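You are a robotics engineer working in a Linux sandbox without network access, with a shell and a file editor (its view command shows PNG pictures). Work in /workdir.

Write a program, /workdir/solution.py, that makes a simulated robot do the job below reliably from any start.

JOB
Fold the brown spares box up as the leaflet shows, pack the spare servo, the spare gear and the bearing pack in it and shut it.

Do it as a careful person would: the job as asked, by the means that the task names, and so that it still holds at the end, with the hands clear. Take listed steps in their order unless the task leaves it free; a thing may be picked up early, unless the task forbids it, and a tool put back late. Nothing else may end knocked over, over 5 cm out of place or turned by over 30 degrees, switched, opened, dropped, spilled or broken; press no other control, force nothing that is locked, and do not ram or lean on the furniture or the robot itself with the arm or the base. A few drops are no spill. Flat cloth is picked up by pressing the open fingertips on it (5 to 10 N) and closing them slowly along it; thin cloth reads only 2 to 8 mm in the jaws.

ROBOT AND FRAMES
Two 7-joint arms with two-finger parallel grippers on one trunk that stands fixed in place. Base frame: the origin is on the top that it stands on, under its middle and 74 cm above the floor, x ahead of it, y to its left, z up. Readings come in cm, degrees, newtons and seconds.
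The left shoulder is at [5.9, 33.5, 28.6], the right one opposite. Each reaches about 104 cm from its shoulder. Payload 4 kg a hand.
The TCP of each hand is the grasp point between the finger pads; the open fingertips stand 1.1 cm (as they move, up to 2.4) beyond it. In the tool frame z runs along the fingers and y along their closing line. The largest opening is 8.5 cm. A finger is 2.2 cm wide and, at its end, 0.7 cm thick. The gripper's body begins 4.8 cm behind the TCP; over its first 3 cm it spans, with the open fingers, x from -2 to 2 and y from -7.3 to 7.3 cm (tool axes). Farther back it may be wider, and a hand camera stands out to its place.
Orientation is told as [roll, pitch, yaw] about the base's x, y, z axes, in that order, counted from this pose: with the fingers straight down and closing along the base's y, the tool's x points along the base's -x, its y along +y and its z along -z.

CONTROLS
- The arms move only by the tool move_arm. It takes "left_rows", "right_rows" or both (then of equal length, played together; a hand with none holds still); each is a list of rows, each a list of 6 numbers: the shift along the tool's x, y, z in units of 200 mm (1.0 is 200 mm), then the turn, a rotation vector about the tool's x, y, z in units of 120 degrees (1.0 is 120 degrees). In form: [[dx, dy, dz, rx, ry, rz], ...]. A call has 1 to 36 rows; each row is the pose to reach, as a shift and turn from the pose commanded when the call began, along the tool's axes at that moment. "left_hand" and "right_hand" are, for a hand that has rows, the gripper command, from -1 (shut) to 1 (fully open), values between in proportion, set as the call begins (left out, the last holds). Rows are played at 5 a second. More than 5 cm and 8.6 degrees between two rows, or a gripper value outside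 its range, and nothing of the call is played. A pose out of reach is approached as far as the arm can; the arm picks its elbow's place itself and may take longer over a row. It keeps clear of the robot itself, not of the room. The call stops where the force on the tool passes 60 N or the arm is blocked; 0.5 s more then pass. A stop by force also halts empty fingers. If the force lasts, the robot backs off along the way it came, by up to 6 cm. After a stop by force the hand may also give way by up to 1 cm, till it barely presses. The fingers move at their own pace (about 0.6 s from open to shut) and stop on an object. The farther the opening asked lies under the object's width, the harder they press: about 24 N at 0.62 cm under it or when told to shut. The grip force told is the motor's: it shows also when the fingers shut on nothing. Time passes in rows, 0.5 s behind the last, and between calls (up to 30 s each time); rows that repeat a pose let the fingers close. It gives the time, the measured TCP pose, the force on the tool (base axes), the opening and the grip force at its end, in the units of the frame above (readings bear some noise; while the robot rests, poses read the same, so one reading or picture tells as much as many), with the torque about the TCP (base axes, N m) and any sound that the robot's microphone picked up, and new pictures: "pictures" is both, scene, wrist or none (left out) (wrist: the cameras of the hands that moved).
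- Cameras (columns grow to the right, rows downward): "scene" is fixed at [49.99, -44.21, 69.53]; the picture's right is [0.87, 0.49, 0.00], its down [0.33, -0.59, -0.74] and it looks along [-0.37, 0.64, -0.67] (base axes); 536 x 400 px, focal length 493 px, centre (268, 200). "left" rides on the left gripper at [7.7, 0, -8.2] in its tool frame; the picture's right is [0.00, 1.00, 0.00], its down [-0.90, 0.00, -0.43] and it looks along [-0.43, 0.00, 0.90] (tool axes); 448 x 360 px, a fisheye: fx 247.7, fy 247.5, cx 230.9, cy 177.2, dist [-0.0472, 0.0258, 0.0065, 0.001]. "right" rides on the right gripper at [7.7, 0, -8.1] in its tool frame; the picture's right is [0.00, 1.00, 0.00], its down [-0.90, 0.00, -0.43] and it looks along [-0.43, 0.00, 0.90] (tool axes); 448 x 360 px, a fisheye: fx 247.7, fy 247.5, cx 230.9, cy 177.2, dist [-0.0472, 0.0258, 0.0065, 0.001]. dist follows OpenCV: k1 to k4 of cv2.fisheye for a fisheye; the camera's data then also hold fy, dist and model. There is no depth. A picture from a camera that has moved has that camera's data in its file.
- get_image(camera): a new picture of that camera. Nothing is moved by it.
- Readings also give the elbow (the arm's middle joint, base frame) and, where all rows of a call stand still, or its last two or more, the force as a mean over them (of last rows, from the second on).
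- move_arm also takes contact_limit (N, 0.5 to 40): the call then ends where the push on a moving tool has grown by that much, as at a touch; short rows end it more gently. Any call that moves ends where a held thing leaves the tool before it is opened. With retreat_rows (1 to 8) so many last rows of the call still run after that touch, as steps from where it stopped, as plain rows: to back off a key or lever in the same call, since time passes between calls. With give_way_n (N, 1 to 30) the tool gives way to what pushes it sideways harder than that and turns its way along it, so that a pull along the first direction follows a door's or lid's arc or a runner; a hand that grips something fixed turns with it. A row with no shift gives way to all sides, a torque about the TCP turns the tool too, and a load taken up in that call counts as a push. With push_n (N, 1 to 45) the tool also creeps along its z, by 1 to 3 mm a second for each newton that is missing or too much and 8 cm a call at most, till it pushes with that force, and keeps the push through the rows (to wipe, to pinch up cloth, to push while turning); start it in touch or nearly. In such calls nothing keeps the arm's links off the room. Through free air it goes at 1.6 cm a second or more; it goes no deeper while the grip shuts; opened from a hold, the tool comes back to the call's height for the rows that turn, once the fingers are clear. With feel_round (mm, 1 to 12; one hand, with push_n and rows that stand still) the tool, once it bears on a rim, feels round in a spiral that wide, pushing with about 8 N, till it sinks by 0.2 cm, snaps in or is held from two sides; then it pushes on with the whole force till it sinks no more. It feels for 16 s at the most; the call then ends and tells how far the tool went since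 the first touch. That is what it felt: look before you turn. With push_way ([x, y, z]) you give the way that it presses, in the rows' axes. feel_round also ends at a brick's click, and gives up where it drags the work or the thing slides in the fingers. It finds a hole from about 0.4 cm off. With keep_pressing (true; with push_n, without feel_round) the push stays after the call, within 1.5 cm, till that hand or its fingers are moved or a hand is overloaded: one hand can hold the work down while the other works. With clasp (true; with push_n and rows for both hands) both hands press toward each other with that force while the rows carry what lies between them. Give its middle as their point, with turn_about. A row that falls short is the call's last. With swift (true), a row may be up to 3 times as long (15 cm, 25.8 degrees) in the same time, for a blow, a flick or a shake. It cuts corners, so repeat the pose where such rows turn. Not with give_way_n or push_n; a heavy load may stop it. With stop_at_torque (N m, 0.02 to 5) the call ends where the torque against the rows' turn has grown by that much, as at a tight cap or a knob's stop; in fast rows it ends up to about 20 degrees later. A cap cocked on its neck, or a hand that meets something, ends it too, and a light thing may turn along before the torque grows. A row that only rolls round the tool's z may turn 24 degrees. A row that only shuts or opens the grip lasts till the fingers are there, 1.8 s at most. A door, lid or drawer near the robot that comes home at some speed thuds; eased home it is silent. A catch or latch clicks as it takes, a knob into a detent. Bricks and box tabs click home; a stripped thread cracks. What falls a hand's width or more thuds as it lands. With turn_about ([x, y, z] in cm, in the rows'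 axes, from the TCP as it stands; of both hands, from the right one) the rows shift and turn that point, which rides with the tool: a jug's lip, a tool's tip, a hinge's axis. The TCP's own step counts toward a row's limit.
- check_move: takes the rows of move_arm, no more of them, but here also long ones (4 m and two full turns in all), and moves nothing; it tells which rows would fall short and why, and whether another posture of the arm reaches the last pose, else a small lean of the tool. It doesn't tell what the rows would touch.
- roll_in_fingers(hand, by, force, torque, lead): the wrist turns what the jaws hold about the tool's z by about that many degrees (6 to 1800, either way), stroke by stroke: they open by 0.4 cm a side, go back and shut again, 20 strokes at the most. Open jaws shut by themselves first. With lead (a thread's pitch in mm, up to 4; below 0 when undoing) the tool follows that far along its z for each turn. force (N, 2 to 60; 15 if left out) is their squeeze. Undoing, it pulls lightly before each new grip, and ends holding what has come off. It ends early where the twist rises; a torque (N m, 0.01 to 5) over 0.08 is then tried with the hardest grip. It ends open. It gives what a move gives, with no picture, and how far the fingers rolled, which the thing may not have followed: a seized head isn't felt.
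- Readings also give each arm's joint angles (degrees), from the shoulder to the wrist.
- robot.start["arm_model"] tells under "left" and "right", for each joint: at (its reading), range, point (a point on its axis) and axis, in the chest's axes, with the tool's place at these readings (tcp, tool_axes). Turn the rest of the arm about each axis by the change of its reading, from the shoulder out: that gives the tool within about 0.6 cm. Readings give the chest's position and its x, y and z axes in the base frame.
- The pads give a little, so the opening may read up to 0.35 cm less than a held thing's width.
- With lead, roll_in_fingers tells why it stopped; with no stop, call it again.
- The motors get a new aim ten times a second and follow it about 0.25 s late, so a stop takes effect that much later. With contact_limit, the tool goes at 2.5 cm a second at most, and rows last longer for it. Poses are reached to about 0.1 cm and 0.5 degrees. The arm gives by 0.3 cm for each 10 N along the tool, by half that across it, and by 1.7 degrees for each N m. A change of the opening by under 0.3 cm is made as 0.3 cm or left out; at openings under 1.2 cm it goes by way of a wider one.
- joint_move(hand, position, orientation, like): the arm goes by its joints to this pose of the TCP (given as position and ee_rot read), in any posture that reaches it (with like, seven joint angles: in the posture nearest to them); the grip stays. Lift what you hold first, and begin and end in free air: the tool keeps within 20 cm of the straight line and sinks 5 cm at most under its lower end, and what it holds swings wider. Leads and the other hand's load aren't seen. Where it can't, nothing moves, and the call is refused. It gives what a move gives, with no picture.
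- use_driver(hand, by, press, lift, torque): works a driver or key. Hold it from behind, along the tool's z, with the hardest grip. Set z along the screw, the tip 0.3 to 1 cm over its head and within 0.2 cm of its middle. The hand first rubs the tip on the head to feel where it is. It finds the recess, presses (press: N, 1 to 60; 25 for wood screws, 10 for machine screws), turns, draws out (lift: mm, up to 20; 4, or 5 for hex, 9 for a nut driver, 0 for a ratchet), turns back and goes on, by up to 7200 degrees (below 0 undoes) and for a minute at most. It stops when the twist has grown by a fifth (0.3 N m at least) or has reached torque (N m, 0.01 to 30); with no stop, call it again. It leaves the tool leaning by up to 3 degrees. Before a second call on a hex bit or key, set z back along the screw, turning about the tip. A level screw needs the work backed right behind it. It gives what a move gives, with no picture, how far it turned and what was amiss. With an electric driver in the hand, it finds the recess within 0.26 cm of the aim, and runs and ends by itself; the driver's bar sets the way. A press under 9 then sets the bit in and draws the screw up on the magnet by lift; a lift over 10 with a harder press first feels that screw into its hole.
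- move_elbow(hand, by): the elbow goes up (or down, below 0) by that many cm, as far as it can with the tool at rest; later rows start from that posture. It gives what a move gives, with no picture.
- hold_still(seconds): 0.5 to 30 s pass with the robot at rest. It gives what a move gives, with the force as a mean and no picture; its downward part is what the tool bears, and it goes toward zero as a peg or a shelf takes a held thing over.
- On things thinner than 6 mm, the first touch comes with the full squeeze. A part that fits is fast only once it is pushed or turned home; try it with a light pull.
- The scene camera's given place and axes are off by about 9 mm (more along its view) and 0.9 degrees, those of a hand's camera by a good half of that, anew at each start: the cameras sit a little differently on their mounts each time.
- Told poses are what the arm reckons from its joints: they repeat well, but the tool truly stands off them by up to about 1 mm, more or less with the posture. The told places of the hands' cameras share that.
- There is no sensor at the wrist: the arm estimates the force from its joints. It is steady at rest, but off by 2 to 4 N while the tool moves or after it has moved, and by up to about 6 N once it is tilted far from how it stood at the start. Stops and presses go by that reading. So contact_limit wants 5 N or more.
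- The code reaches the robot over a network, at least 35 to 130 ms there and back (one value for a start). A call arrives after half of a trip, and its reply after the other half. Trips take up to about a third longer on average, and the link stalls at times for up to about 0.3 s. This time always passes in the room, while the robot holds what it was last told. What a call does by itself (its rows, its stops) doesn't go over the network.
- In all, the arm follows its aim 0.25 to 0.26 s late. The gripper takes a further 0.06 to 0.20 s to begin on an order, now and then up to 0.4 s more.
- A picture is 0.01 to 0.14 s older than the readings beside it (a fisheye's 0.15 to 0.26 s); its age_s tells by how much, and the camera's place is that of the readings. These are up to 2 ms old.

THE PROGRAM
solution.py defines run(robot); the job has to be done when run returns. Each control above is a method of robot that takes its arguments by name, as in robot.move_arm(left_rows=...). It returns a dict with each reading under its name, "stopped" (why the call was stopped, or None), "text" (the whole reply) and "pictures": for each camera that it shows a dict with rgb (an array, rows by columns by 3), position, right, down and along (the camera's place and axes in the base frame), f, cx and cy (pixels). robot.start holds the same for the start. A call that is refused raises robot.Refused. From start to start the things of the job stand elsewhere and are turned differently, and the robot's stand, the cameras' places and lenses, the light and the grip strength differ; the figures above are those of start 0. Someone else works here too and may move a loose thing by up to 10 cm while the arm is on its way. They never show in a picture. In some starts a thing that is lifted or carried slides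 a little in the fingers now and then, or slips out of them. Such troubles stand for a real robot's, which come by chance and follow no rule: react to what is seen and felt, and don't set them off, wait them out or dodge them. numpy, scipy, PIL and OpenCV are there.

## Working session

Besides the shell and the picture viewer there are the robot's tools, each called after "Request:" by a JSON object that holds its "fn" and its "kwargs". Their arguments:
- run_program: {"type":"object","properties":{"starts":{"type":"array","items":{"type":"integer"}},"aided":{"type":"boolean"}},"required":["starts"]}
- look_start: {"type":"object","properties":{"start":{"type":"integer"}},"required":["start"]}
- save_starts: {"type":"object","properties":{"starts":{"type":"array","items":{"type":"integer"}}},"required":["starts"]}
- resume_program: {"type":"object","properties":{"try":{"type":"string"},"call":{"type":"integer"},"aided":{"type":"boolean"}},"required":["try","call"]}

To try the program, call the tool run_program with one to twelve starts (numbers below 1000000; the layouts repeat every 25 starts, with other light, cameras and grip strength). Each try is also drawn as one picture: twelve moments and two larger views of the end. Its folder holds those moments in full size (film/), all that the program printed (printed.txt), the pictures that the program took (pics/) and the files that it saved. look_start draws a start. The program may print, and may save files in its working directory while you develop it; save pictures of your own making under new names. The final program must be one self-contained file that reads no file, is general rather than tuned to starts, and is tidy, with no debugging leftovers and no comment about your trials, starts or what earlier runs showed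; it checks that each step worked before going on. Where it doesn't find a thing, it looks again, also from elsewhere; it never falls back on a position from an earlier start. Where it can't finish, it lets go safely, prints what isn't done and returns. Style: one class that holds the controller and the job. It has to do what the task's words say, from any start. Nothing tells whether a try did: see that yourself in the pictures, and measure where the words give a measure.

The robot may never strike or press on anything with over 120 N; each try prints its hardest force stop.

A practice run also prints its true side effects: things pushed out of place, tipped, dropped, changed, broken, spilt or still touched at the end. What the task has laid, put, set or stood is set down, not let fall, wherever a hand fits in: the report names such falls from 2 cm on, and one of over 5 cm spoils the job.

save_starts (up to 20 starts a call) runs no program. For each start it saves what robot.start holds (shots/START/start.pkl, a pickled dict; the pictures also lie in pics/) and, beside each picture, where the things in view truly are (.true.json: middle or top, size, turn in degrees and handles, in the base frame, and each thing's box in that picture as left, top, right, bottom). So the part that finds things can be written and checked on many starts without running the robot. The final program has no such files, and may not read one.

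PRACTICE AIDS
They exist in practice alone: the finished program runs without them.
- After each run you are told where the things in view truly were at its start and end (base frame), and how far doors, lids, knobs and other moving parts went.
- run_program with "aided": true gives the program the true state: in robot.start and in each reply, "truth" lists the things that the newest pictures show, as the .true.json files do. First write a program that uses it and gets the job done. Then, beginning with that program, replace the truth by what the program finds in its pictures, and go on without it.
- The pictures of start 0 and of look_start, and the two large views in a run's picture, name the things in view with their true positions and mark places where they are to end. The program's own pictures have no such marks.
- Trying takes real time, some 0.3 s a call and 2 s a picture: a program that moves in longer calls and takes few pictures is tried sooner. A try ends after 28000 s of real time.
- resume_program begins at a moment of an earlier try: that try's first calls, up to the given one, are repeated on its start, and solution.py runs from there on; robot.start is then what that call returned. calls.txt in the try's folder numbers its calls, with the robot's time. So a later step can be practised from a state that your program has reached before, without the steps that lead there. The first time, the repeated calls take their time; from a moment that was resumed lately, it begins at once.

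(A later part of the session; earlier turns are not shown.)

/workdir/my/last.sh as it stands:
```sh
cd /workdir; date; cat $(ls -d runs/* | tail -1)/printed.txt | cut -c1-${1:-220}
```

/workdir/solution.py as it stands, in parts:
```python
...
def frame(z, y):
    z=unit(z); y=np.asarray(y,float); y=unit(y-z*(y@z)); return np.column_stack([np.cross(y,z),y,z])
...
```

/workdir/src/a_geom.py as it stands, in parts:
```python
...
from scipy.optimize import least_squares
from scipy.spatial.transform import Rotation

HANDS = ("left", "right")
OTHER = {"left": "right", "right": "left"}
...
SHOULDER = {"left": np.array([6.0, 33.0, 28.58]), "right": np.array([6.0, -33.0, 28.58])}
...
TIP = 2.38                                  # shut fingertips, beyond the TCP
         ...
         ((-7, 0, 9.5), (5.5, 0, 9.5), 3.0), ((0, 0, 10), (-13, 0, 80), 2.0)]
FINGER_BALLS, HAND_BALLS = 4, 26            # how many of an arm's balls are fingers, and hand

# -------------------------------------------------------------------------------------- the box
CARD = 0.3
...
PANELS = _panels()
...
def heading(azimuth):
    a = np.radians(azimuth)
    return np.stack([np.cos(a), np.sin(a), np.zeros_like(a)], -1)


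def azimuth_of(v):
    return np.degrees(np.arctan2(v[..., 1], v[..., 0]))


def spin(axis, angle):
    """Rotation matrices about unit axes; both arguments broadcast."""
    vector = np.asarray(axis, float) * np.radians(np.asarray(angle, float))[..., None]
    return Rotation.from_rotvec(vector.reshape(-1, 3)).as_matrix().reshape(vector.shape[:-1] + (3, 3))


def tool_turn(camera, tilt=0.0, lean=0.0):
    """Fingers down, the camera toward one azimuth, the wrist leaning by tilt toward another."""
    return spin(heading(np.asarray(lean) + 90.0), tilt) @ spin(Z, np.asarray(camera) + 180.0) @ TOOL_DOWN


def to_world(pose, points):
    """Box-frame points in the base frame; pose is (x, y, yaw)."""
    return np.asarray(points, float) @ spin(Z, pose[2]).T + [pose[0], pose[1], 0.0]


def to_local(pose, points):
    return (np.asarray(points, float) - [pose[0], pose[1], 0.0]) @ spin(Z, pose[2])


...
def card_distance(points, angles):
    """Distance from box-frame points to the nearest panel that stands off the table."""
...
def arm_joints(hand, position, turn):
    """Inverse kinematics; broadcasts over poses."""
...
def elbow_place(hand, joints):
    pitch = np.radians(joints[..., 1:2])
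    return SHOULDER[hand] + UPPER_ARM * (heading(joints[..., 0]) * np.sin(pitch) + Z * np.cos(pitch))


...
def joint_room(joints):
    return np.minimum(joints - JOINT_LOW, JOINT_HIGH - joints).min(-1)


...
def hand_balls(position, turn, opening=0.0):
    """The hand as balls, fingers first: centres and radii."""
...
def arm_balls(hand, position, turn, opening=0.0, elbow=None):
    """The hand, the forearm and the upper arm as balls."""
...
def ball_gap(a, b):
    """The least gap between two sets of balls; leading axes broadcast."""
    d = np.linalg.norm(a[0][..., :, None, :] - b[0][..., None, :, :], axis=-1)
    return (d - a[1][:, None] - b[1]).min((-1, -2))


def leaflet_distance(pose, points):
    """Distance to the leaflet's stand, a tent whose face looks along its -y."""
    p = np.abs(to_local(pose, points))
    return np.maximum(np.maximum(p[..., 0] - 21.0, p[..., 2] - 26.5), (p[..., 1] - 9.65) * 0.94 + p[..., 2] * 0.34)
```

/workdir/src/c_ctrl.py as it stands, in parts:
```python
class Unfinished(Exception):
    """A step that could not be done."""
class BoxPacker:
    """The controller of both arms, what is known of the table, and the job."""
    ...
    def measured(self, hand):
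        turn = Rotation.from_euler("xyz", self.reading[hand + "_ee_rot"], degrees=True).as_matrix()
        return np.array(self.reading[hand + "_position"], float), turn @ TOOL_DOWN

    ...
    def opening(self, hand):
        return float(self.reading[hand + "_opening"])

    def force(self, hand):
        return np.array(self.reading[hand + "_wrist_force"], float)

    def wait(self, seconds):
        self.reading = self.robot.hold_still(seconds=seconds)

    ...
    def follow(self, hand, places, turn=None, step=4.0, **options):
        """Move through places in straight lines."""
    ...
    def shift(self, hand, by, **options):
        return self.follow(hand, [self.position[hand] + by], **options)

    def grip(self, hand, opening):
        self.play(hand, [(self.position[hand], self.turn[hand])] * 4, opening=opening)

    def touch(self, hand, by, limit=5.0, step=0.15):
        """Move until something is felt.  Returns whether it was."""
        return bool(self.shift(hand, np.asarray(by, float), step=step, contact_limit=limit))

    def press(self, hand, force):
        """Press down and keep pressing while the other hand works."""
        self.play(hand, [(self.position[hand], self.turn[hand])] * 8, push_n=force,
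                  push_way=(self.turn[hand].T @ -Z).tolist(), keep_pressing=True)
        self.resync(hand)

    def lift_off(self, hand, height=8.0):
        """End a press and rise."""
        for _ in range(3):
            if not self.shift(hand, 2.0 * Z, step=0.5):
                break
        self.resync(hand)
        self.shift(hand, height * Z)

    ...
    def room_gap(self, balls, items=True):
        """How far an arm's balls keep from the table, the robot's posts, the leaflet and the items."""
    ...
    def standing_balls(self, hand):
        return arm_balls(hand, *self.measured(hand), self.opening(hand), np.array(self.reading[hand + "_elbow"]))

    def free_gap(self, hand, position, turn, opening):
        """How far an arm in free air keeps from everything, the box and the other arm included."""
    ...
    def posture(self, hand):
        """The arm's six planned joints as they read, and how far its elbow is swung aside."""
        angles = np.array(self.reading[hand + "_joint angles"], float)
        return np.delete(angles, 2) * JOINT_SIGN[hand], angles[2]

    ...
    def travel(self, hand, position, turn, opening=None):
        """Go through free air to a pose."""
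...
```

View /workdir/my/m.png

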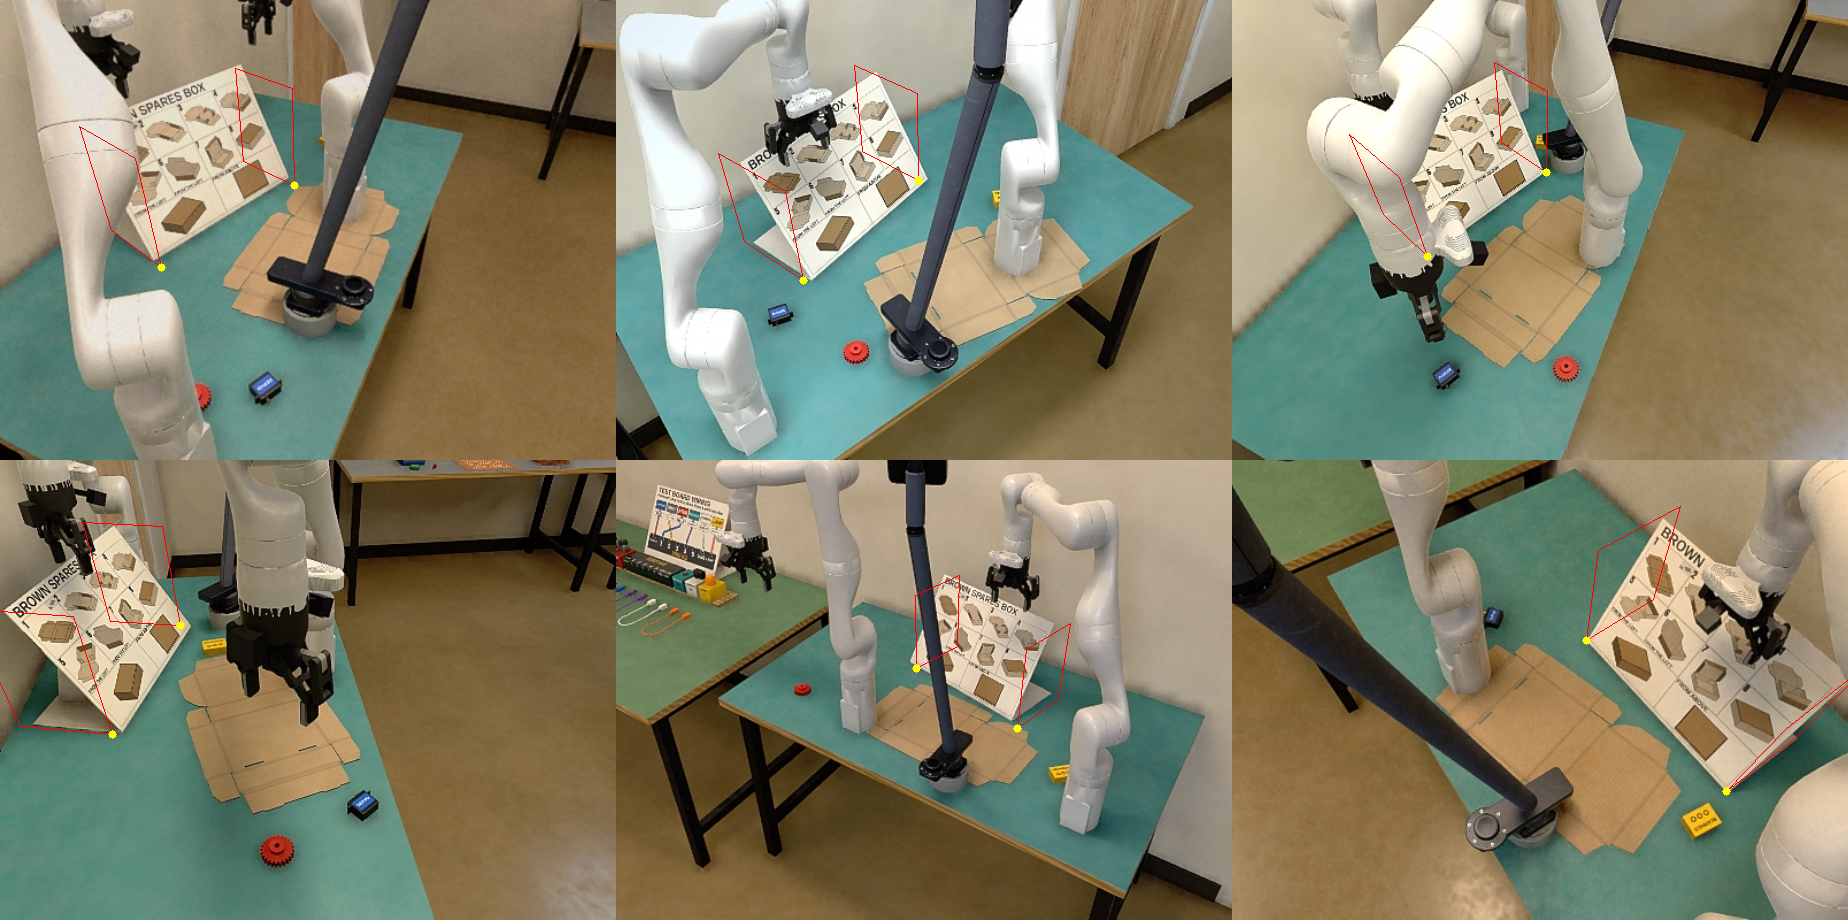

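```bash
cd /workdir; python - <<'E'
s=open('src/a_geom.py').read()
s=s[:s.index("def leaflet_distance")]+'''def leaflet_distance(pose, points):
    """Distance to the leaflet, an easel that faces along its -y."""
    x, y, z = np.moveaxis(to_local(pose, points), -1, 0)
    outside = np.stack([np.abs(x) - 21.0, np.maximum(np.maximum(y - 9.65, z - 26.5), 0.589 * z - 0.808 * (y + 9.65))], -1)
    return np.linalg.norm(np.maximum(outside, 0.0), axis=-1) + np.minimum(outside.max(-1), 0.0)
'''
open('src/a_geom.py','w').write(s)
E
cat > src/b_moves.py <<'E'


# ------------------------------------------------------------------------- strokes of one hand
class Stroke:
    """One movement in the box frame, for several tool orientations.

    places[i, j] is the TCP for orientation i at point j, states[j] the creases there.
    """

    def __init__(self, turns, places, states, cost, openings=0.0):
        self.turns, self.places, self.states, self.cost = turns, places, states, cost
        self.openings = np.broadcast_to(openings, len(states))


def leanings(cameras, tilts, leans):
    """Every combination as tool orientations, with its tilt."""
    combos = np.array([(c, t, l) for c in cameras for t in tilts for l in (leans if t else leans[:1])], float)
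    return tool_turn(*combos.T), combos[:, 1]


def finger_reach(turns, normal):
    """How far the shut fingertips stand out from their axis along a direction."""
    x, y = np.abs(turns[..., 0] @ normal), np.abs(turns[..., 1] @ normal)
    return np.maximum(1.1 * x + 0.6 * y, 0.6 * x + 1.1 * y)


def crease_stroke(angles, name, hinge, length, top):
    """Lift a flat panel by its edge with the shut fingers and swing it over to the angle top.

    The fingers are aimed inside the edge's arc, so that they bear on the edge and friction lifts it.
    """
    outward = PANELS[name][2]
    azimuth = azimuth_of(outward)
    turns, tilts = leanings([azimuth, azimuth + 180], [0, 12, 24], [azimuth + 90, azimuth - 90])
    swing = np.append(np.arange(0.0, top, 5.0), top)
    radius = length - np.interp(swing, [0, 30, 75], [0.5, 0.7, 1.0])
    skin = np.interp(swing, [45, 90], [0.0, CARD / 2])
    sin, cos = np.sin(np.radians(swing)), np.cos(np.radians(swing))
    out = np.concatenate([[length + 0.8] * 2, radius * cos + skin * sin]) + 1.1
    up = np.concatenate([[6.0, 0.0], radius * sin + skin * (1 - cos)])
    tips = np.array([*hinge, 0.0]) + out[:, None] * outward + up[:, None] * Z
    places = tips + (0.6 * np.sin(np.radians(tilts))[:, None] * Z - TIP * turns[..., 2])[:, None]
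    return Stroke(turns, places, [{**angles, name: a} for a in [0, 0, *swing]], 0.15 * tilts)


def ear_stroke(angles, name, top):
    """Sweep an ear inward with the shut fingers, low down and near its end."""
    side, end = (1 if name.startswith("right") else -1), PANELS[name][2]
    turns, tilts = leanings(range(0, 360, 45), [0, 10], [90 - 90 * side, azimuth_of(end)])
    hinge = np.array([9.75 * side, 7.33 * end[1], 1.8])
    swing = np.array([-22, -22, *np.arange(-10, top, 10.0), top])
    places = []
    for a in np.radians(swing):
        along, normal = end * np.cos(a) - side * X * np.sin(a), end * np.sin(a) + side * X * np.cos(a)
        places.append(hinge + 4.2 * along + (finger_reach(turns, normal)[:, None] + CARD / 2) * normal - TIP * turns[..., 2])
    places = np.stack(places, 1)
    places[:, 0, 2] += 5.5
    return Stroke(turns, places, [{**angles, name: max(a, 0)} for a in swing], 0.25 * tilts)


def hold_stroke(states, spots):
    """Press the shut fingers on one of some spots of a flat panel."""
    turns, tilts = leanings(range(0, 360, 45), [0, 20, 35], list(range(0, 360, 45)))
    sag = np.maximum(1.1 * np.abs(turns[:, 2, 0]) + 0.6 * np.abs(turns[:, 2, 1]), 0.0)
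    tips = np.array([[x, y, CARD] for x, y in spots])[:, None] + sag[:, None] * Z - TIP * turns[..., 2]
    places = tips.reshape(-1, 1, 3) + np.array([6.0, 3.0] + [0.0] * len(states))[:, None] * Z
    return Stroke(np.tile(turns, (len(spots), 1, 1)), places, [states[0]] * 2 + list(states),
                  np.tile(0.04 * np.abs(tilts - 15), len(spots)))


def card_gap(stroke, skip):
    """For each orientation, how far the hand keeps from the raised card, its first balls left out."""
    gaps = []
    for j, state in enumerate(stroke.states):
        centres, radii = hand_balls(stroke.places[:, j], stroke.turns, stroke.openings[j])
        gaps.append((card_distance(centres[:, skip:], state) - radii[skip:]).min(-1))
    return np.min(gaps, 0)


def shortfall(value, wanted, least):
    """A cost that grows as a margin falls under what is wanted, and is infinite under the least."""
    return np.where(value < least, np.inf, 6.0 * np.clip((wanted - value) / (wanted - least), 0.0, 1.0) ** 2)
E
cat > src/d_plan.py <<'E'

    # --------------------------------------------------------------------------------- planning
    def stroke_costs(self, hand, pose, stroke, keep, points):
        """What each kept orientation of a stroke costs this arm with the box at pose, and its balls."""
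        places = to_world(pose, stroke.places[keep][:, points])
        turns = (spin(Z, pose[2]) @ stroke.turns[keep])[:, None]
        joints = arm_joints(hand, places, turns)
        cost = shortfall(joint_room(joints).min(-1), 12.0, 0.0)
        cost[np.abs(np.diff(joints, axis=1)).max((1, 2), initial=0) > 100] = np.inf
        balls = arm_balls(hand, places, turns, stroke.openings.max(), elbow_place(hand, joints))
        return cost + shortfall(self.room_gap(balls).min(-1), 4.0, 1.0), balls

    def pairing(self, work, hold):
        """What does not depend on the box's place: usable orientations, and the cost of each pair."""
        points = np.unique(np.linspace(1, len(work.states) - 1, 6).astype(int).tolist() + [0])
        work_cost = work.cost + shortfall(card_gap(work, FINGER_BALLS + 2), 0.8, -0.3)
        hold_cost = hold.cost + shortfall(card_gap(hold, 0), 2.0, 0.6)
        works, holds = np.flatnonzero(np.isfinite(work_cost)), np.flatnonzero(np.isfinite(hold_cost))
        holder = hand_balls(hold.places[holds, -1], hold.turns[holds])
        gaps = np.array([np.min([ball_gap(hand_balls(work.places[i, j], work.turns[i], work.openings[j]), holder)
                                 for j in points], 0) for i in works])
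        cost = work_cost[works, None] + hold_cost[holds] + shortfall(gaps, 4.0, 1.2)
        useful = np.isfinite(cost).any(0)
        return works, holds[useful], points, cost[:, useful]

    def assign(self, pose, work, hold, pairing):
        """The best way to do a stroke while the other hand holds: cost, hand, and both orientations."""
        works, holds, points, pair_cost = pairing
        best = (np.inf, None, None, None)
        for hand in HANDS:
            work_cost, work_balls = self.stroke_costs(hand, pose, work, works, points)
            if not np.isfinite(work_cost).any():
                continue
            hold_cost, hold_balls = self.stroke_costs(OTHER[hand], pose, hold, holds, [0, -1])
            cost = pair_cost + work_cost[:, None] + hold_cost
            for flat in np.argsort(cost, axis=None)[:150]:
                i, k = np.unravel_index(flat, cost.shape)
                if cost[i, k] >= best[0]:
                    break
                gap = ball_gap((work_balls[0][i], work_balls[1]), (hold_balls[0][k, -1], hold_balls[1])).min()
                total = cost[i, k] + shortfall(gap, 3.0, 1.0)
                if total < best[0]:
                    best = (float(total), hand, works[i], holds[k])
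        return best

    def placed(self, stroke, index):
        """A stroke's places and tool orientation in the base frame."""
        return to_world(self.pose, stroke.places[index]), spin(Z, self.pose[2]) @ stroke.turns[index]

    def park(self, hand):
        """Take an arm up and away from the box."""
        side = 1 if hand == "left" else -1
        options = []
        for azimuth in range(-20, 81, 20):
            for reach in (30, 40):
                place = SHOULDER[hand] * [1, 1, 0] + reach * heading(side * azimuth) + 30 * Z
                turn = tool_turn(side * azimuth)
                away = np.linalg.norm(place[:2] - self.pose[:2]) if self.pose is not None else 40.0
                gap = self.free_gap(hand, place, turn, self.opening(hand))
                options.append((min(away, 45.0) + 4 * min(gap, 8.0) - 0.05 * abs(azimuth), place, turn))
        self.travel(hand, *max(options, key=lambda option: option[0])[1:])

    def take_hold(self, hand, hold, index, force):
        places, turn = self.placed(hold, index)
        self.travel(hand, places[0], turn, opening=0.0)
        self.follow(hand, [places[-1] + 0.8 * Z])
        if not self.touch(hand, -1.6 * Z):
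            raise Unfinished("the card was not felt under the holding hand")
        self.press(hand, force)
E
cat > my/dev.py <<'E'

    # dev
    def log(self, hand, batch):
        t=self.reading['text']
        snd=[l for l in t.split('\n') if any(w in l for w in('sound','hear','click','thud','crack'))]
        if snd: print('SOUND',snd)
        st=self.reading['stopped']
        if st and 'as was asked' not in st: print('STOP',hand,st[:160])
        if 'out of reach' in t: print('SHORT',[l[:200] for l in t.split('\n') if 'reach' in l])
    def rd(s,h,tag=''):
        o=s.reading; q,j3=s.posture(h); qq=arm_joints(h,*s.measured(h))
        print(tag,h,'t',o['t'],'box',np.round(to_local(s.pose,o[h+'_position']),2),'lag',np.round((s.position[h]-o[h+'_position'])@spin(Z,s.pose[2]),2),'F',np.round(s.force(h)@spin(Z,s.pose[2]),1),'op',o[h+'_opening'],'j3',j3,'dq',round(np.abs(q-qq).max()))
    def truth(s,tag='',cams=('scene','left','right')):
        seen={}
        for c in cams:
            for t in s.robot.get_image(camera=c).get('truth',[]):
                n=t['name']
                if 'now' in t: seen[n[17:]]=t['now']
                if n=='brown spares box': s.pose=np.array([*t['centre'][:2],t['yaw']]); s.tilt=t['tilt']
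                if n=='box leaflet': s.leaflet=np.array([*t['centre'][:2],t['yaw']])
                if n in('spare servo','spare gear','bearing pack'): s.items[n]=np.array([*t['centre'][:2],t['yaw']])
        ch={k:v for k,v in sorted(seen.items()) if abs(v-s.angles.get(k,0))>0.8}
        s.angles.update(seen)
        print(tag,'TRUE',s.pose,s.tilt,ch)
    def two(s,work,spots,force=30):
        hold=hold_stroke(work.states[1::max(1,len(work.states)//5)]+work.states[-1:],spots)
        c,h,i,k=s.assign(s.pose,work,hold,s.pairing(work,hold))
        if h is None: raise Unfinished('no plan')
        print('plan',round(c,1),h,np.round(work.turns[i][:,0],2),np.round(work.turns[i][:,2],2),'hold',np.round(hold.places[k,-1],1),np.round(hold.turns[k][:,0],2),np.round(hold.turns[k][:,2],2))
        places,turn=s.placed(hold,k)
        if s.free_gap(OTHER[h],places[[0,-1]],turn,0).min()<3 and ball_gap(arm_balls(OTHER[h],places[[0,-1]],turn),s.standing_balls(h)).min()<4: s.park(h)
        s.take_hold(OTHER[h],hold,k,force); s.rd(OTHER[h],'hold')
        return (h,*s.placed(work,i))
    def do_ear(s,name,top=140,wait=10):
        h,P,R=s.two(ear_stroke(s.angles,name,top),FLOOR)
        s.travel(h,P[0],R,opening=0); s.follow(h,P[1:]); s.rd(h,name); s.truth(cams=('scene',h))
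        s.wait(wait); s.follow(h,P[:6:-1]); s.shift(h,6*Z); s.lift_off(OTHER[h]); s.truth('done')
    def do_crease(s,name,hinge,L,top,wait,spots,show=()):
        h,P,R=s.two(crease_stroke(s.angles,name,hinge,L,top),spots,35)
        u=spin(Z,s.pose[2])@PANELS[name][2]
        s.travel(h,P[0],R,opening=0); s.follow(h,[P[1]+0.5*Z]); s.touch(h,-1.2*Z); z=s.position[h][2]
        s.touch(h,-1.6*u,step=0.1); s.rd(h,'edge')
        d=u*((s.position[h]-P[1])@u+0.8)+Z*(z-P[1][2]); print('corr',np.round(d,2)); P=P+d
        a=2
        for t in show:
            s.follow(h,P[a:3+t//5]); a=3+t//5; s.rd(h,t); s.truth(cams=('scene',h))
        s.follow(h,P[a:]); s.rd(h,top); s.truth(cams=('scene',h))
        return h,P,u
FLOOR=[(x,y) for x in(-5,0,5) for y in(-4,0,4)]
LID=[(x,y) for x in(-4,0,4) for y in(15,19,23)]
E
cat > my/mk.sh <<'E'
cd /workdir; cat src/a_geom.py src/b_moves.py src/c_ctrl.py src/d_plan.py my/dev.py my/$1.py > solution.py; python -m py_compile solution.py
E
cat > my/e12.py <<'E'
def run(robot):
    b=BoxPacker(robot); b.truth()
    for n in('left front ear','right front ear','right back ear','left back ear'):
        b.do_ear(n)
E
sh my/mk.sh e12
```

```text
(no output)
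```

Request:
{"fn": "resume_program", "kwargs": {"try": "runs/014_start22", "call": 66, "aided": true}}

```text
start 22: the program crashed; ended at 136 s after 3 calls; force stops 0; side effects: none; picture: runs/019_start22/film.png
truly, at the start (base frame, cm): brown spares box middle [25.5, -21.3, 0.2], turned 12.0 degrees; spare servo middle [25.2, -60.3, 1.0], turned 97.0 degrees; brown spares box inside top [25.4, -21.1, 0.3], turned 12.0 degrees; spare gear middle [26.5, -52.2, 1.0], turned 30.0 degrees; bearing pack middle [26.1, 18.0, 1.1], turned -119.0 degrees; brown spares box inner wall middle [28.7, -36.5, 0.2], turned to 0.0 degrees (shut 90.0, open 0.0); brown spares box right front ear middle [39.4, -28.8, 0.2], turned to -0.0 degrees (shut 90.0, open 0.0); brown spares box wall top middle [28.1, -33.8, 0.2], turned to -0.0 degrees (shut 90.0, open 0.0); brown spares box front wall middle [27.5, -31.1, 0.2], turned to -0.0 degrees (shut 90.0, open 0.0); brown spares box right back ear middle [35.2, -9.0, 0.2], turned to 0.0 degrees (shut 90.0, open 0.0); brown spares box right lid wing middle [32.1, 0.5, 0.2], turned to 0.0 degrees (shut 90.0, open 0.0); brown spares box right side middle [37.3, -18.8, 0.2], turned to 0.0 degrees (shut 90.0, open 0.0); brown spares box left front ear middle [15.8, -33.8, 0.2], turned to -0.0 degrees (shut 90.0, open 0.0); brown spares box back wall middle [23.4, -11.4, 0.2], turned to -0.0 degrees (shut 90.0, open 0.0); brown spares box lid middle [21.4, -2.1, 0.2], turned to 0.0 degrees (shut 90.0, open 0.0)
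truly, at the end (base frame, cm): brown spares box middle [25.7, -5.9, 0.2], turned 7.0 degrees; spare servo middle [25.2, -60.3, 1.0], turned 97.0 degrees; brown spares box inside top [25.6, -5.8, 0.3], turned 7.0 degrees; spare gear middle [26.5, -52.2, 1.0], turned 30.0 degrees; bearing pack middle [25.2, 27.9, 1.1], turned -83.0 degrees; brown spares box left side middle [15.6, -7.2, 2.5], turned to 78.7 degrees (shut 90.0, open 0.0); brown spares box right side middle [35.6, -4.7, 2.5], turned to 80.2 degrees (shut 90.0, open 0.0); brown spares box right back ear middle [34.4, 5.3, 2.5], turned to -1.3 degrees (shut 90.0, open 0.0); brown spares box back wall middle [24.4, 4.1, 0.2], turned to 0.0 degrees (shut 90.0, open 0.0); brown spares box left front ear middle [16.9, -17.4, 2.5], turned to 0.0 degrees (shut 90.0, open 0.0); brown spares box left back ear middle [14.4, 2.7, 2.5], turned to -0.1 degrees (shut 90.0, open 0.0); brown spares box right front ear middle [37.0, -14.8, 2.5], turned to -1.3 degrees (shut 90.0, open 0.0); brown spares box front wall middle [26.9, -15.9, 0.2], turned to 0.0 degrees (shut 90.0, open 0.0); brown spares box wall top middle [27.2, -18.7, 0.2], turned to -0.0 degrees (shut 90.0, open 0.0); brown spares box lid middle [23.2, 13.5, 0.2], turned to -0.0 degrees (shut 90.0, open 0.0); brown spares box inner wall middle [27.6, -21.3, 0.2], turned to -0.0 degrees (shut 90.0, open 0.0)
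truly, parts that move: brown spares box inner wall turns from 90 (shut) to 0 (open) degrees: 0 at the start, 0 to 0 on the way, -0 at the end; brown spares box right front ear turns from 90 (shut) to 0 (open) degrees: -0 at the start, -1.3 to -0 on the way, -1.3 at the end; brown spares box wall top turns from 90 (shut) to 0 (open) degrees: -0 at the start, -0 to -0 on the way, -0 at the end; brown spares box front wall turns from 90 (shut) to 0 (open) degrees: -0 at the start, -0 to -0 on the way, 0 at the end; brown spares box right back ear turns from 90 (shut) to 0 (open) degrees: 0 at the start, -1.3 to 0 on the way, -1.3 at the end; brown spares box right lid wing turns from 90 (shut) to 0 (open) degrees: 0 at the start, 0 to 0 on the way, 0 at the end; brown spares box right side turns from 90 (shut) to 0 (open) degrees: 0 at the start, 0 to 80.2 on the way, 80.2 at the end; brown spares box left front ear turns from 90 (shut) to 0 (open) degrees: -0 at the start, -0 to -0 on the way, 0 at the end
 TRUE [25.7 -5.9  7. ] 0 {'left side': 78.7, 'right back ear': -1.3, 'right front ear': -1.3, 'right side': 80.2}
Traceback (most recent call last):
  File "solution.py", line 611, in run
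    b.do_ear(n)
    ~~~~~~~~^^^
  File "solution.py", line 592, in do_ear
    h,P,R=s.two(ear_stroke(s.angles,name,top),FLOOR)
          ~~~~~^^^^^^^^^^^^^^^^^^^^^^^^^^^^^^^^^^^^^
  File "solution.py", line 585, in two
    if h is None: raise Unfinished('no plan')
                  ^^^^^^^^^^^^^^^^^^^^^^^^^^^
<run_path>.Unfinished: no plan
```

```bash
sh /workdir/my/last.sh
```

```text
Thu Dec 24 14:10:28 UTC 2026
 TRUE [25.7 -5.9  7. ] 0 {'left side': 78.7, 'right back ear': -1.3, 'right front ear': -1.3, 'right side': 80.2}
Traceback (most recent call last):
  File "solution.py", line 611, in run
    b.do_ear(n)
    ~~~~~~~~^^^
  File "solution.py", line 592, in do_ear
    h,P,R=s.two(ear_stroke(s.angles,name,top),FLOOR)
          ~~~~~^^^^^^^^^^^^^^^^^^^^^^^^^^^^^^^^^^^^^
  File "solution.py", line 585, in two
    if h is None: raise Unfinished('no plan')
                  ^^^^^^^^^^^^^^^^^^^^^^^^^^^
<run_path>.Unfinished: no plan
```

```bash
cd /workdir; cat > my/off.py <<'E'
import pickle,time,json,glob
src=open('/workdir/solution.py').read(); exec(src)
class Fake:
    def __init__(s,n): s.start=pickle.load(open(f'/workdir/shots/{n}/start.pkl','rb'))
def true_things(n):
    T={}
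    for f in glob.glob(f'/workdir/shots/{n}/pics/*.true.json'):
        for t in json.load(open(f))['things']: T[t['name']]=t
    return T
np.set_printoptions(suppress=True,linewidth=200,precision=2)
E
cat > /tmp/t.py <<'E'
exec(open('/workdir/my/off.py').read())
b=BoxPacker(Fake(22)); b.pose=np.array([25.7,-5.9,7]); b.angles={'left side':79,'right side':80}
work=ear_stroke(b.angles,'left front ear',140)
hold=hold_stroke(work.states[1::3],FLOOR)
print(card_gap(work,6)); 
t=time.time(); pr=b.pairing(work,hold); print(time.time()-t,len(pr[0]),len(pr[1]),pr[2],np.isfinite(pr[3]).mean())
for h in HANDS:
    print(h,b.stroke_costs(h,b.pose,work,pr[0],pr[2])[0]); print(np.isfinite(b.stroke_costs(h,b.pose,hold,pr[1],[0,-1])[0]).sum())
t=time.time(); print(b.assign(b.pose,work,hold,pr),time.time()-t)
E
python /tmp/t.py
```

```text
[1.18 1.24 1.37 1.47 1.19 1.54 1.56 1.09 1.6  1.31 1.23 1.36 1.18 1.24 1.37 1.47 1.19 1.54 1.56 1.09 1.6  1.31 1.23 1.36]
3.812586545944214 24 389 [ 0  1  4  7 10 13 17] 0.5230291345329906
left [0.   0.   0.19 0.   0.   0.19  inf  inf  inf 0.   0.   0.19 0.   0.63 4.49 3.68  inf  inf 0.59 5.19 5.17 0.   0.   0.19]
236
right [inf inf inf inf inf inf inf inf inf inf inf inf inf inf inf inf inf inf inf inf inf inf inf inf]
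357
(inf, None, None, None) 0.05275678634643555
```

```bash
cd /workdir; python - <<'E'
s=open('src/d_plan.py').read()
old=s[s.index("    def stroke_costs"):s.index("    def placed")]
new='''    def stroke_costs(self, hand, pose, stroke, points):
        """What each orientation of a stroke costs this arm with the box at pose, and the arm's balls."""
        places = to_world(pose, stroke.places[:, points])
        turns = (spin(Z, pose[2]) @ stroke.turns)[:, None]
        joints = arm_joints(hand, places, turns)
        cost = stroke.cost + shortfall(joint_room(joints).min(-1), 12.0, 0.0)
        cost[np.abs(np.diff(joints, axis=1)).max((1, 2), initial=0) > 100] = np.inf
        keep = np.flatnonzero(np.isfinite(cost))
        centres, radii = arm_balls(hand, places[keep], turns[keep], stroke.openings[points].max(),
                                   elbow_place(hand, joints[keep]))
        cost = cost[keep] + shortfall(self.room_gap((centres, radii)).min(-1), 4.0, 1.0)
        clear = np.isfinite(cost)
        return keep[clear], cost[clear], (centres[clear], radii)

    def assign(self, pose, work, hold):
        """The best way to do a stroke while the other hand holds: cost, hand, and both orientations."""
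        best = (np.inf, None, None, None)
        for hand in HANDS:
            works, work_cost, (work_balls, work_radii) = self.stroke_costs(hand, pose, work, work.samples)
            if not len(works) or work_cost.min() > best[0]:
                continue
            holds, hold_cost, (hold_balls, hold_radii) = self.stroke_costs(OTHER[hand], pose, hold, [0, -1])
            if not len(holds):
                continue
            cost = work_cost[:, None] + hold_cost
            spines = cdist(work_balls[:, 1::2][:, :, SPINE].reshape(-1, 3), hold_balls[:, -1, SPINE].reshape(-1, 3))
            apart = spines.reshape(len(works), -1, len(holds), len(SPINE)).min((1, 3))
            order = np.argsort(cost + 0.06 * np.clip(22.0 - apart, 0.0, None) ** 2, axis=None)[:80]
            i, k = np.unravel_index(order, cost.shape)
            gap = ball_gap((work_balls[i], work_radii), (hold_balls[k, -1:], hold_radii)).min(-1)
            total = cost[i, k] + shortfall(gap, 5.0, 1.5)
            n = int(np.argmin(total))
            if total[n] < best[0]:
                best = (float(total[n]), hand, works[i[n]], holds[k[n]])
        return best

'''
s=s.replace(old,new); open('src/d_plan.py','w').write(s)
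s=open('src/a_geom.py').read()
s=s.replace("from scipy.spatial.transform","from scipy.spatial.distance import cdist\nfrom scipy.spatial.transform")
s=s.replace("FINGER_BALLS, HAND_BALLS = 4, 26            # how many of an arm's balls are fingers, and hand\n","FINGER_BALLS = 4                            # how many of an arm's balls are its fingers\nSPINE = [12, 15, 22, 25, 28, 30]            # a few of them, from the palm to the elbow\n")
open('src/a_geom.py','w').write(s)
s=open('src/b_moves.py').read()
old=s[s.index("class Stroke"):s.index("def leanings")]
new='''class Stroke:
    """One movement in the box frame, for those tool orientations that keep the hand off the card.

    places[i, j] is the TCP for orientation i at point j, states[j] the creases there.  The hand's
    first `touching` balls are meant to meet the card; `margin` is what the others should keep.
    """

    def __init__(self, turns, places, states, cost, openings=0.0, touching=FINGER_BALLS + 2, margin=(0.8, -0.3)):
        self.states, self.openings = states, np.broadcast_to(openings, len(states))
        gaps = []
        for j, state in enumerate(states):
            centres, radii = hand_balls(places[:, j], turns, self.openings[j])
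            gaps.append((card_distance(centres[:, touching:], state) - radii[touching:]).min(-1))
        cost = cost + shortfall(np.min(gaps, 0), *margin)
        keep = np.isfinite(cost)
        self.turns, self.places, self.cost = turns[keep], places[keep], cost[keep]
        self.samples = np.unique([0, *np.linspace(1, len(states) - 1, 5).astype(int)])


'''
s=s.replace(old,new)
s=s.replace(s[s.index("def card_gap"):s.index("def shortfall")],"")
s=s.replace("np.tile(0.04 * np.abs(tilts - 15), len(spots)))","np.tile(0.04 * np.abs(tilts - 15), len(spots)), touching=0, margin=(2.0, 0.6))")
s=s.replace("leanings(range(0, 360, 45), [0, 20, 35], list(range(0, 360, 45)))","leanings(range(0, 360, 60), [0, 20, 35], list(range(0, 360, 45)))")
open('src/b_moves.py','w').write(s)
s=open('my/dev.py').read()
s=s.replace("s.assign(s.pose,work,hold,s.pairing(work,hold))","s.assign(s.pose,work,hold)").replace("ear_stroke(s.angles,name,top),FLOOR","ear_stroke(s.angles,name,top),STRIP")
s+="STRIP=[(x,y) for x in(-4,4) for y in(-15,-4,3,15,22)]\n"
s=s.replace("    def do_crease",'''    def carry(s,h,side,y,cam,to):
        R=tool_turn(s.pose[2]+cam); p=to_world(s.pose,[side*9.9,y,4.0])
        s.travel(h,p+6*Z,R,opening=4); s.follow(h,[p]); s.grip(h,0); s.rd(h,'grip')
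        s.follow(h,[to_world(to,[side*9.9,y,4.0])],tool_turn(to[2]+cam),step=1.5); s.grip(h,4); s.shift(h,7*Z); s.truth('carried')
    def do_crease''')
open('my/dev.py','w').write(s)
E
sh my/mk.sh e12
cat > /tmp/t.py <<'E'
exec(open('/workdir/my/off.py').read())
b=BoxPacker(Fake(22)); b.pose=np.array([25.7,-5.9,7]); b.angles={'left side':79,'right side':80}
for n in('left front ear','right front ear','right back ear','left back ear'):
    t=time.time()
    work=ear_stroke(b.angles,n,140)
    hold=hold_stroke(work.states[1::3],STRIP); t1=time.time()
    r=b.assign(b.pose,work,hold)
    print(r,len(hold.turns),t1-t,time.time()-t1, r[1] and hold.places[r[3],-1])
E
python /tmp/t.py
```

```text
(1.396776400721744, 'left', np.int64(12), np.int64(350)) 767 0.08122515678405762 0.09388303756713867 [  4.97 -15.97   2.94]
(0.2, 'left', np.int64(15), np.int64(262)) 765 0.07032608985900879 0.09838056564331055 [-4.81 15.    2.9 ]
(0.2, 'left', np.int64(12), np.int64(506)) 813 0.07131576538085938 0.10004639625549316 [  4.58 -15.58   2.83]
(7.836927244081258, 'right', np.int64(2), np.int64(752)) 817 0.07046627998352051 0.03892636299133301 [ 4.81 22.    2.9 ]
```

```bash
cd /workdir; python - <<'E'
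s=open('src/d_plan.py').read()
s=s.replace("""        cost = stroke.cost + shortfall(joint_room(joints).min(-1), 12.0, 0.0)
""","""        across = -np.sign(SHOULDER[hand][1]) * places[:, -1, 1]
        cost = stroke.cost + shortfall(joint_room(joints).min(-1), 12.0, 0.0) + 0.08 * np.maximum(across + 5.0, 0.0)
""")
open('src/d_plan.py','w').write(s)
E
sh my/mk.sh e12
```

```text
(no output)
```

Request:
{"fn": "resume_program", "kwargs": {"try": "runs/014_start22", "call": 66, "aided": true}}

```text
start 22: the program ran to its end; ended at 290 s after 70 calls; force stops 0; side effects: none; picture: runs/020_start22/film.png
truly, at the start (base frame, cm): brown spares box middle [25.5, -21.3, 0.2], turned 12.0 degrees; spare servo middle [25.2, -60.3, 1.0], turned 97.0 degrees; brown spares box inside top [25.4, -21.1, 0.3], turned 12.0 degrees; spare gear middle [26.5, -52.2, 1.0], turned 30.0 degrees; bearing pack middle [26.1, 18.0, 1.1], turned -119.0 degrees; brown spares box inner wall middle [28.7, -36.5, 0.2], turned to 0.0 degrees (shut 90.0, open 0.0); brown spares box right front ear middle [39.4, -28.8, 0.2], turned to -0.0 degrees (shut 90.0, open 0.0); brown spares box wall top middle [28.1, -33.8, 0.2], turned to -0.0 degrees (shut 90.0, open 0.0); brown spares box front wall middle [27.5, -31.1, 0.2], turned to -0.0 degrees (shut 90.0, open 0.0); brown spares box right back ear middle [35.2, -9.0, 0.2], turned to 0.0 degrees (shut 90.0, open 0.0); brown spares box right lid wing middle [32.1, 0.5, 0.2], turned to 0.0 degrees (shut 90.0, open 0.0); brown spares box right side middle [37.3, -18.8, 0.2], turned to 0.0 degrees (shut 90.0, open 0.0); brown spares box left front ear middle [15.8, -33.8, 0.2], turned to -0.0 degrees (shut 90.0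, open 0.0); brown spares box back wall middle [23.4, -11.4, 0.2], turned to -0.0 degrees (shut 90.0, open 0.0); brown spares box lid middle [21.4, -2.1, 0.2], turned to 0.0 degrees (shut 90.0, open 0.0)
truly, at the end (base frame, cm): brown spares box middle [25.7, -5.9, 0.2], turned 7.0 degrees; spare servo middle [25.2, -60.3, 1.0], turned 97.0 degrees; brown spares box inside top [25.6, -5.8, 0.3], turned 7.0 degrees; spare gear middle [26.5, -52.2, 1.0], turned 30.0 degrees; bearing pack middle [25.2, 27.9, 1.1], turned -83.0 degrees; brown spares box left back ear middle [17.1, 0.8, 3.1], turned to 80.6 degrees (shut 90.0, open 0.0); brown spares box lid middle [23.2, 13.5, 0.2], turned to 0.1 degrees (shut 90.0, open 0.0); brown spares box back wall middle [24.4, 4.1, 0.2], turned to -0.1 degrees (shut 90.0, open 0.0); brown spares box left lid wing middle [12.2, 12.5, 0.2], turned to 0.3 degrees (shut 90.0, open 0.0); brown spares box right lid wing middle [34.1, 15.2, 0.2], turned to 0.5 degrees (shut 90.0, open 0.0); brown spares box left side middle [15.5, -7.2, 2.5], turned to 76.6 degrees (shut 90.0, open 0.0); brown spares box lid flap middle [22.1, 22.6, 0.2], turned to 0.2 degrees (shut 90.0, open 0.0); brown spares box right back ear middle [32.2, 2.6, 3.1], turned to 81.8 degrees (shut 90.0, open 0.0); brown spares box left front ear middle [19.3, -14.5, 3.2], turned to 81.6 degrees (shut 90.0, open 0.0); brown spares box right side middle [35.8, -4.7, 2.5], turned to 77.6 degrees (shut 90.0, open 0.0); brown spares box front wall middle [26.9, -15.9, 0.2], turned to -0.1 degrees (shut 90.0, open 0.0)
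truly, parts that move: brown spares box inner wall turns from 90 (shut) to 0 (open) degrees: 0 at the start, 0 to 0.4 on the way, 0.4 at the end; brown spares box right front ear turns from 90 (shut) to 0 (open) degrees: -0 at the start, -1.3 to 137.9 on the way, 81.2 at the end; brown spares box wall top turns from 90 (shut) to 0 (open) degrees: -0 at the start, -0.3 to -0 on the way, -0.3 at the end; brown spares box front wall turns from 90 (shut) to 0 (open) degrees: -0 at the start, -0.2 to -0 on the way, -0.1 at the end; brown spares box right back ear turns from 90 (shut) to 0 (open) degrees: 0 at the start, -1.3 to 138.5 on the way, 81.8 at the end; brown spares box right lid wing turns from 90 (shut) to 0 (open) degrees: 0 at the start, 0 to 0.5 on the way, 0.5 at the end; brown spares box right side turns from 90 (shut) to 0 (open) degrees: 0 at the start, 0 to 80.5 on the way, 77.6 at the end; brown spares box left front ear turns from 90 (shut) to 0 (open) degrees: -0 at the start, -0 to 138.1 on the way, 81.6 at the end
 TRUE [25.7 -5.9  7. ] 0 {'left side': 78.7, 'right back ear': -1.3, 'right front ear': -1.3, 'right side': 80.2}
plan 2.7 left [-1.  0.  0.] [ 0.  0. -1.] hold [  5.  -16.    2.9] [ 0.91  0.09 -0.41] [-0.41  0.41 -0.82]
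hold right t 144.5 box [  5.05 -15.93   2.65] lag [0. 0. 0.] F [-2.5 -2.1 29.4] op 0.0 j3 -14.1 dq 12
left front ear left t 159.3 box [-6.04 -4.97  4.19] lag [ 0.05 -0.03 -0.01] F [-0.4 -1.2 -0.4] op 0.0 j3 -55.3 dq 56
 TRUE [25.7 -5.9  7. ] 0 {'left front ear': 137.8}
done TRUE [25.7 -5.9  7. ] 0 {'left front ear': 81.7, 'left side': 76.4}
plan 0.3 right [ 1. -0.  0.] [ 0.  0. -1.] hold [ 4.6 15.6  2.9] [ 0.97 -0.03 -0.24] [-0.24 -0.24 -0.94]
hold left t 192.3 box [ 4.57 15.61  2.74] lag [0. 0. 0.] F [-4.3  1.8 31.2] op 0.0 j3 -28.9 dq 46
right front ear right t 198.6 box [ 5.87 -5.02  4.21] lag [ 0.12  0.02 -0.03] F [-0.1 -1.4 -0.2] op 0.0 j3 -4.1 dq 5
 TRUE [25.7 -5.9  7. ] 0 {'right front ear': 137.8}
done TRUE [25.7 -5.9  7. ] 0 {'right front ear': 81.3, 'right side': 78.0}
plan 0.6 left [-1.  0.  0.] [ 0.  0. -1.] hold [  4.6 -15.6   3. ] [ 0.46 -0.82 -0.33] [-0.24  0.24 -0.94]
hold right t 224.6 box [  4.5  -15.61   2.8 ] lag [0. 0. 0.] F [-3.  -2.2 29.8] op 0.0 j3 -2.5 dq 2
right back ear left t 237.4 box [5.92 4.92 4.21] lag [ 0.07  0.07 -0.03] F [-1.3  2.1 -0.8] op 0.0 j3 -55.4 dq 58
 TRUE [25.7 -5.9  7. ] 0 {'right back ear': 138.5, 'right side': 80.3}
done TRUE [25.7 -5.9  7. ] 0 {'right back ear': 81.8, 'right side': 77.6}
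plan 8.1 right [ 1. -0.  0.] [-0.   -0.17 -0.98] hold [ 4.8 22.   2.9] [ 0.47 -0.87 -0.17] [-0.34  0.   -0.94]
hold left t 265.5 box [ 4.81 21.95  2.67] lag [0. 0. 0.] F [-3.8  1.9 30.9] op 0.0 j3 -33.4 dq 37
left back ear right t 273.0 box [-6.02  5.38  4.18] lag [ 0.02  0.02 -0.04] F [ 1.5 -0.1 -1.4] op 0.0 j3 -10.7 dq 10
 TRUE [25.7 -5.9  7. ] 0 {'left back ear': 136.1, 'left side': 78.9}
done TRUE [25.7 -5.9  7. ] 0 {'left back ear': 80.6, 'left side': 76.6}
```

```bash
cd /workdir; python - <<'E'
s=open('src/d_plan.py').read()
s=s.replace("""+ 0.08 * np.maximum(across + 5.0, 0.0)
""","""+ 0.08 * np.maximum(across + 5.0, 0.0)
        cost += 2.0 * (np.abs(joints[..., 5]).max(-1) / 90.0) ** 2
""")
open('src/d_plan.py','w').write(s)
E
cat > my/e13.py <<'E'
def run(robot):
    b=BoxPacker(robot); b.angles={'right front ear':81}; b.truth()
    h,P,u=b.do_crease('front wall',(0,-7.65),10.05,90,0,FLOOR,show=(10,25,45,65,80))
    q=P[-1]
    for dy,z in((2.0,8.45),(3.6,7.1),(4.7,6.0),(5.7,5.1)):
        b.follow(h,[q-u*dy+Z*(z+2.38-q[2])],step=0.7); b.rd(h,(dy,z)); b.truth(cams=('scene',h))
    b.wait(15); b.truth(cams=('scene',h))
    b.follow(h,[q-u*3.6+Z*(9.5-q[2]),q,q+u*5],step=0.7); b.truth('released',cams=('scene',h))
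E
sh my/mk.sh e13; tail -3 runs/020_start22/calls.txt
```

```text
134 289.7 s get_image
135 289.8 s get_image
136 289.8 s get_image
```

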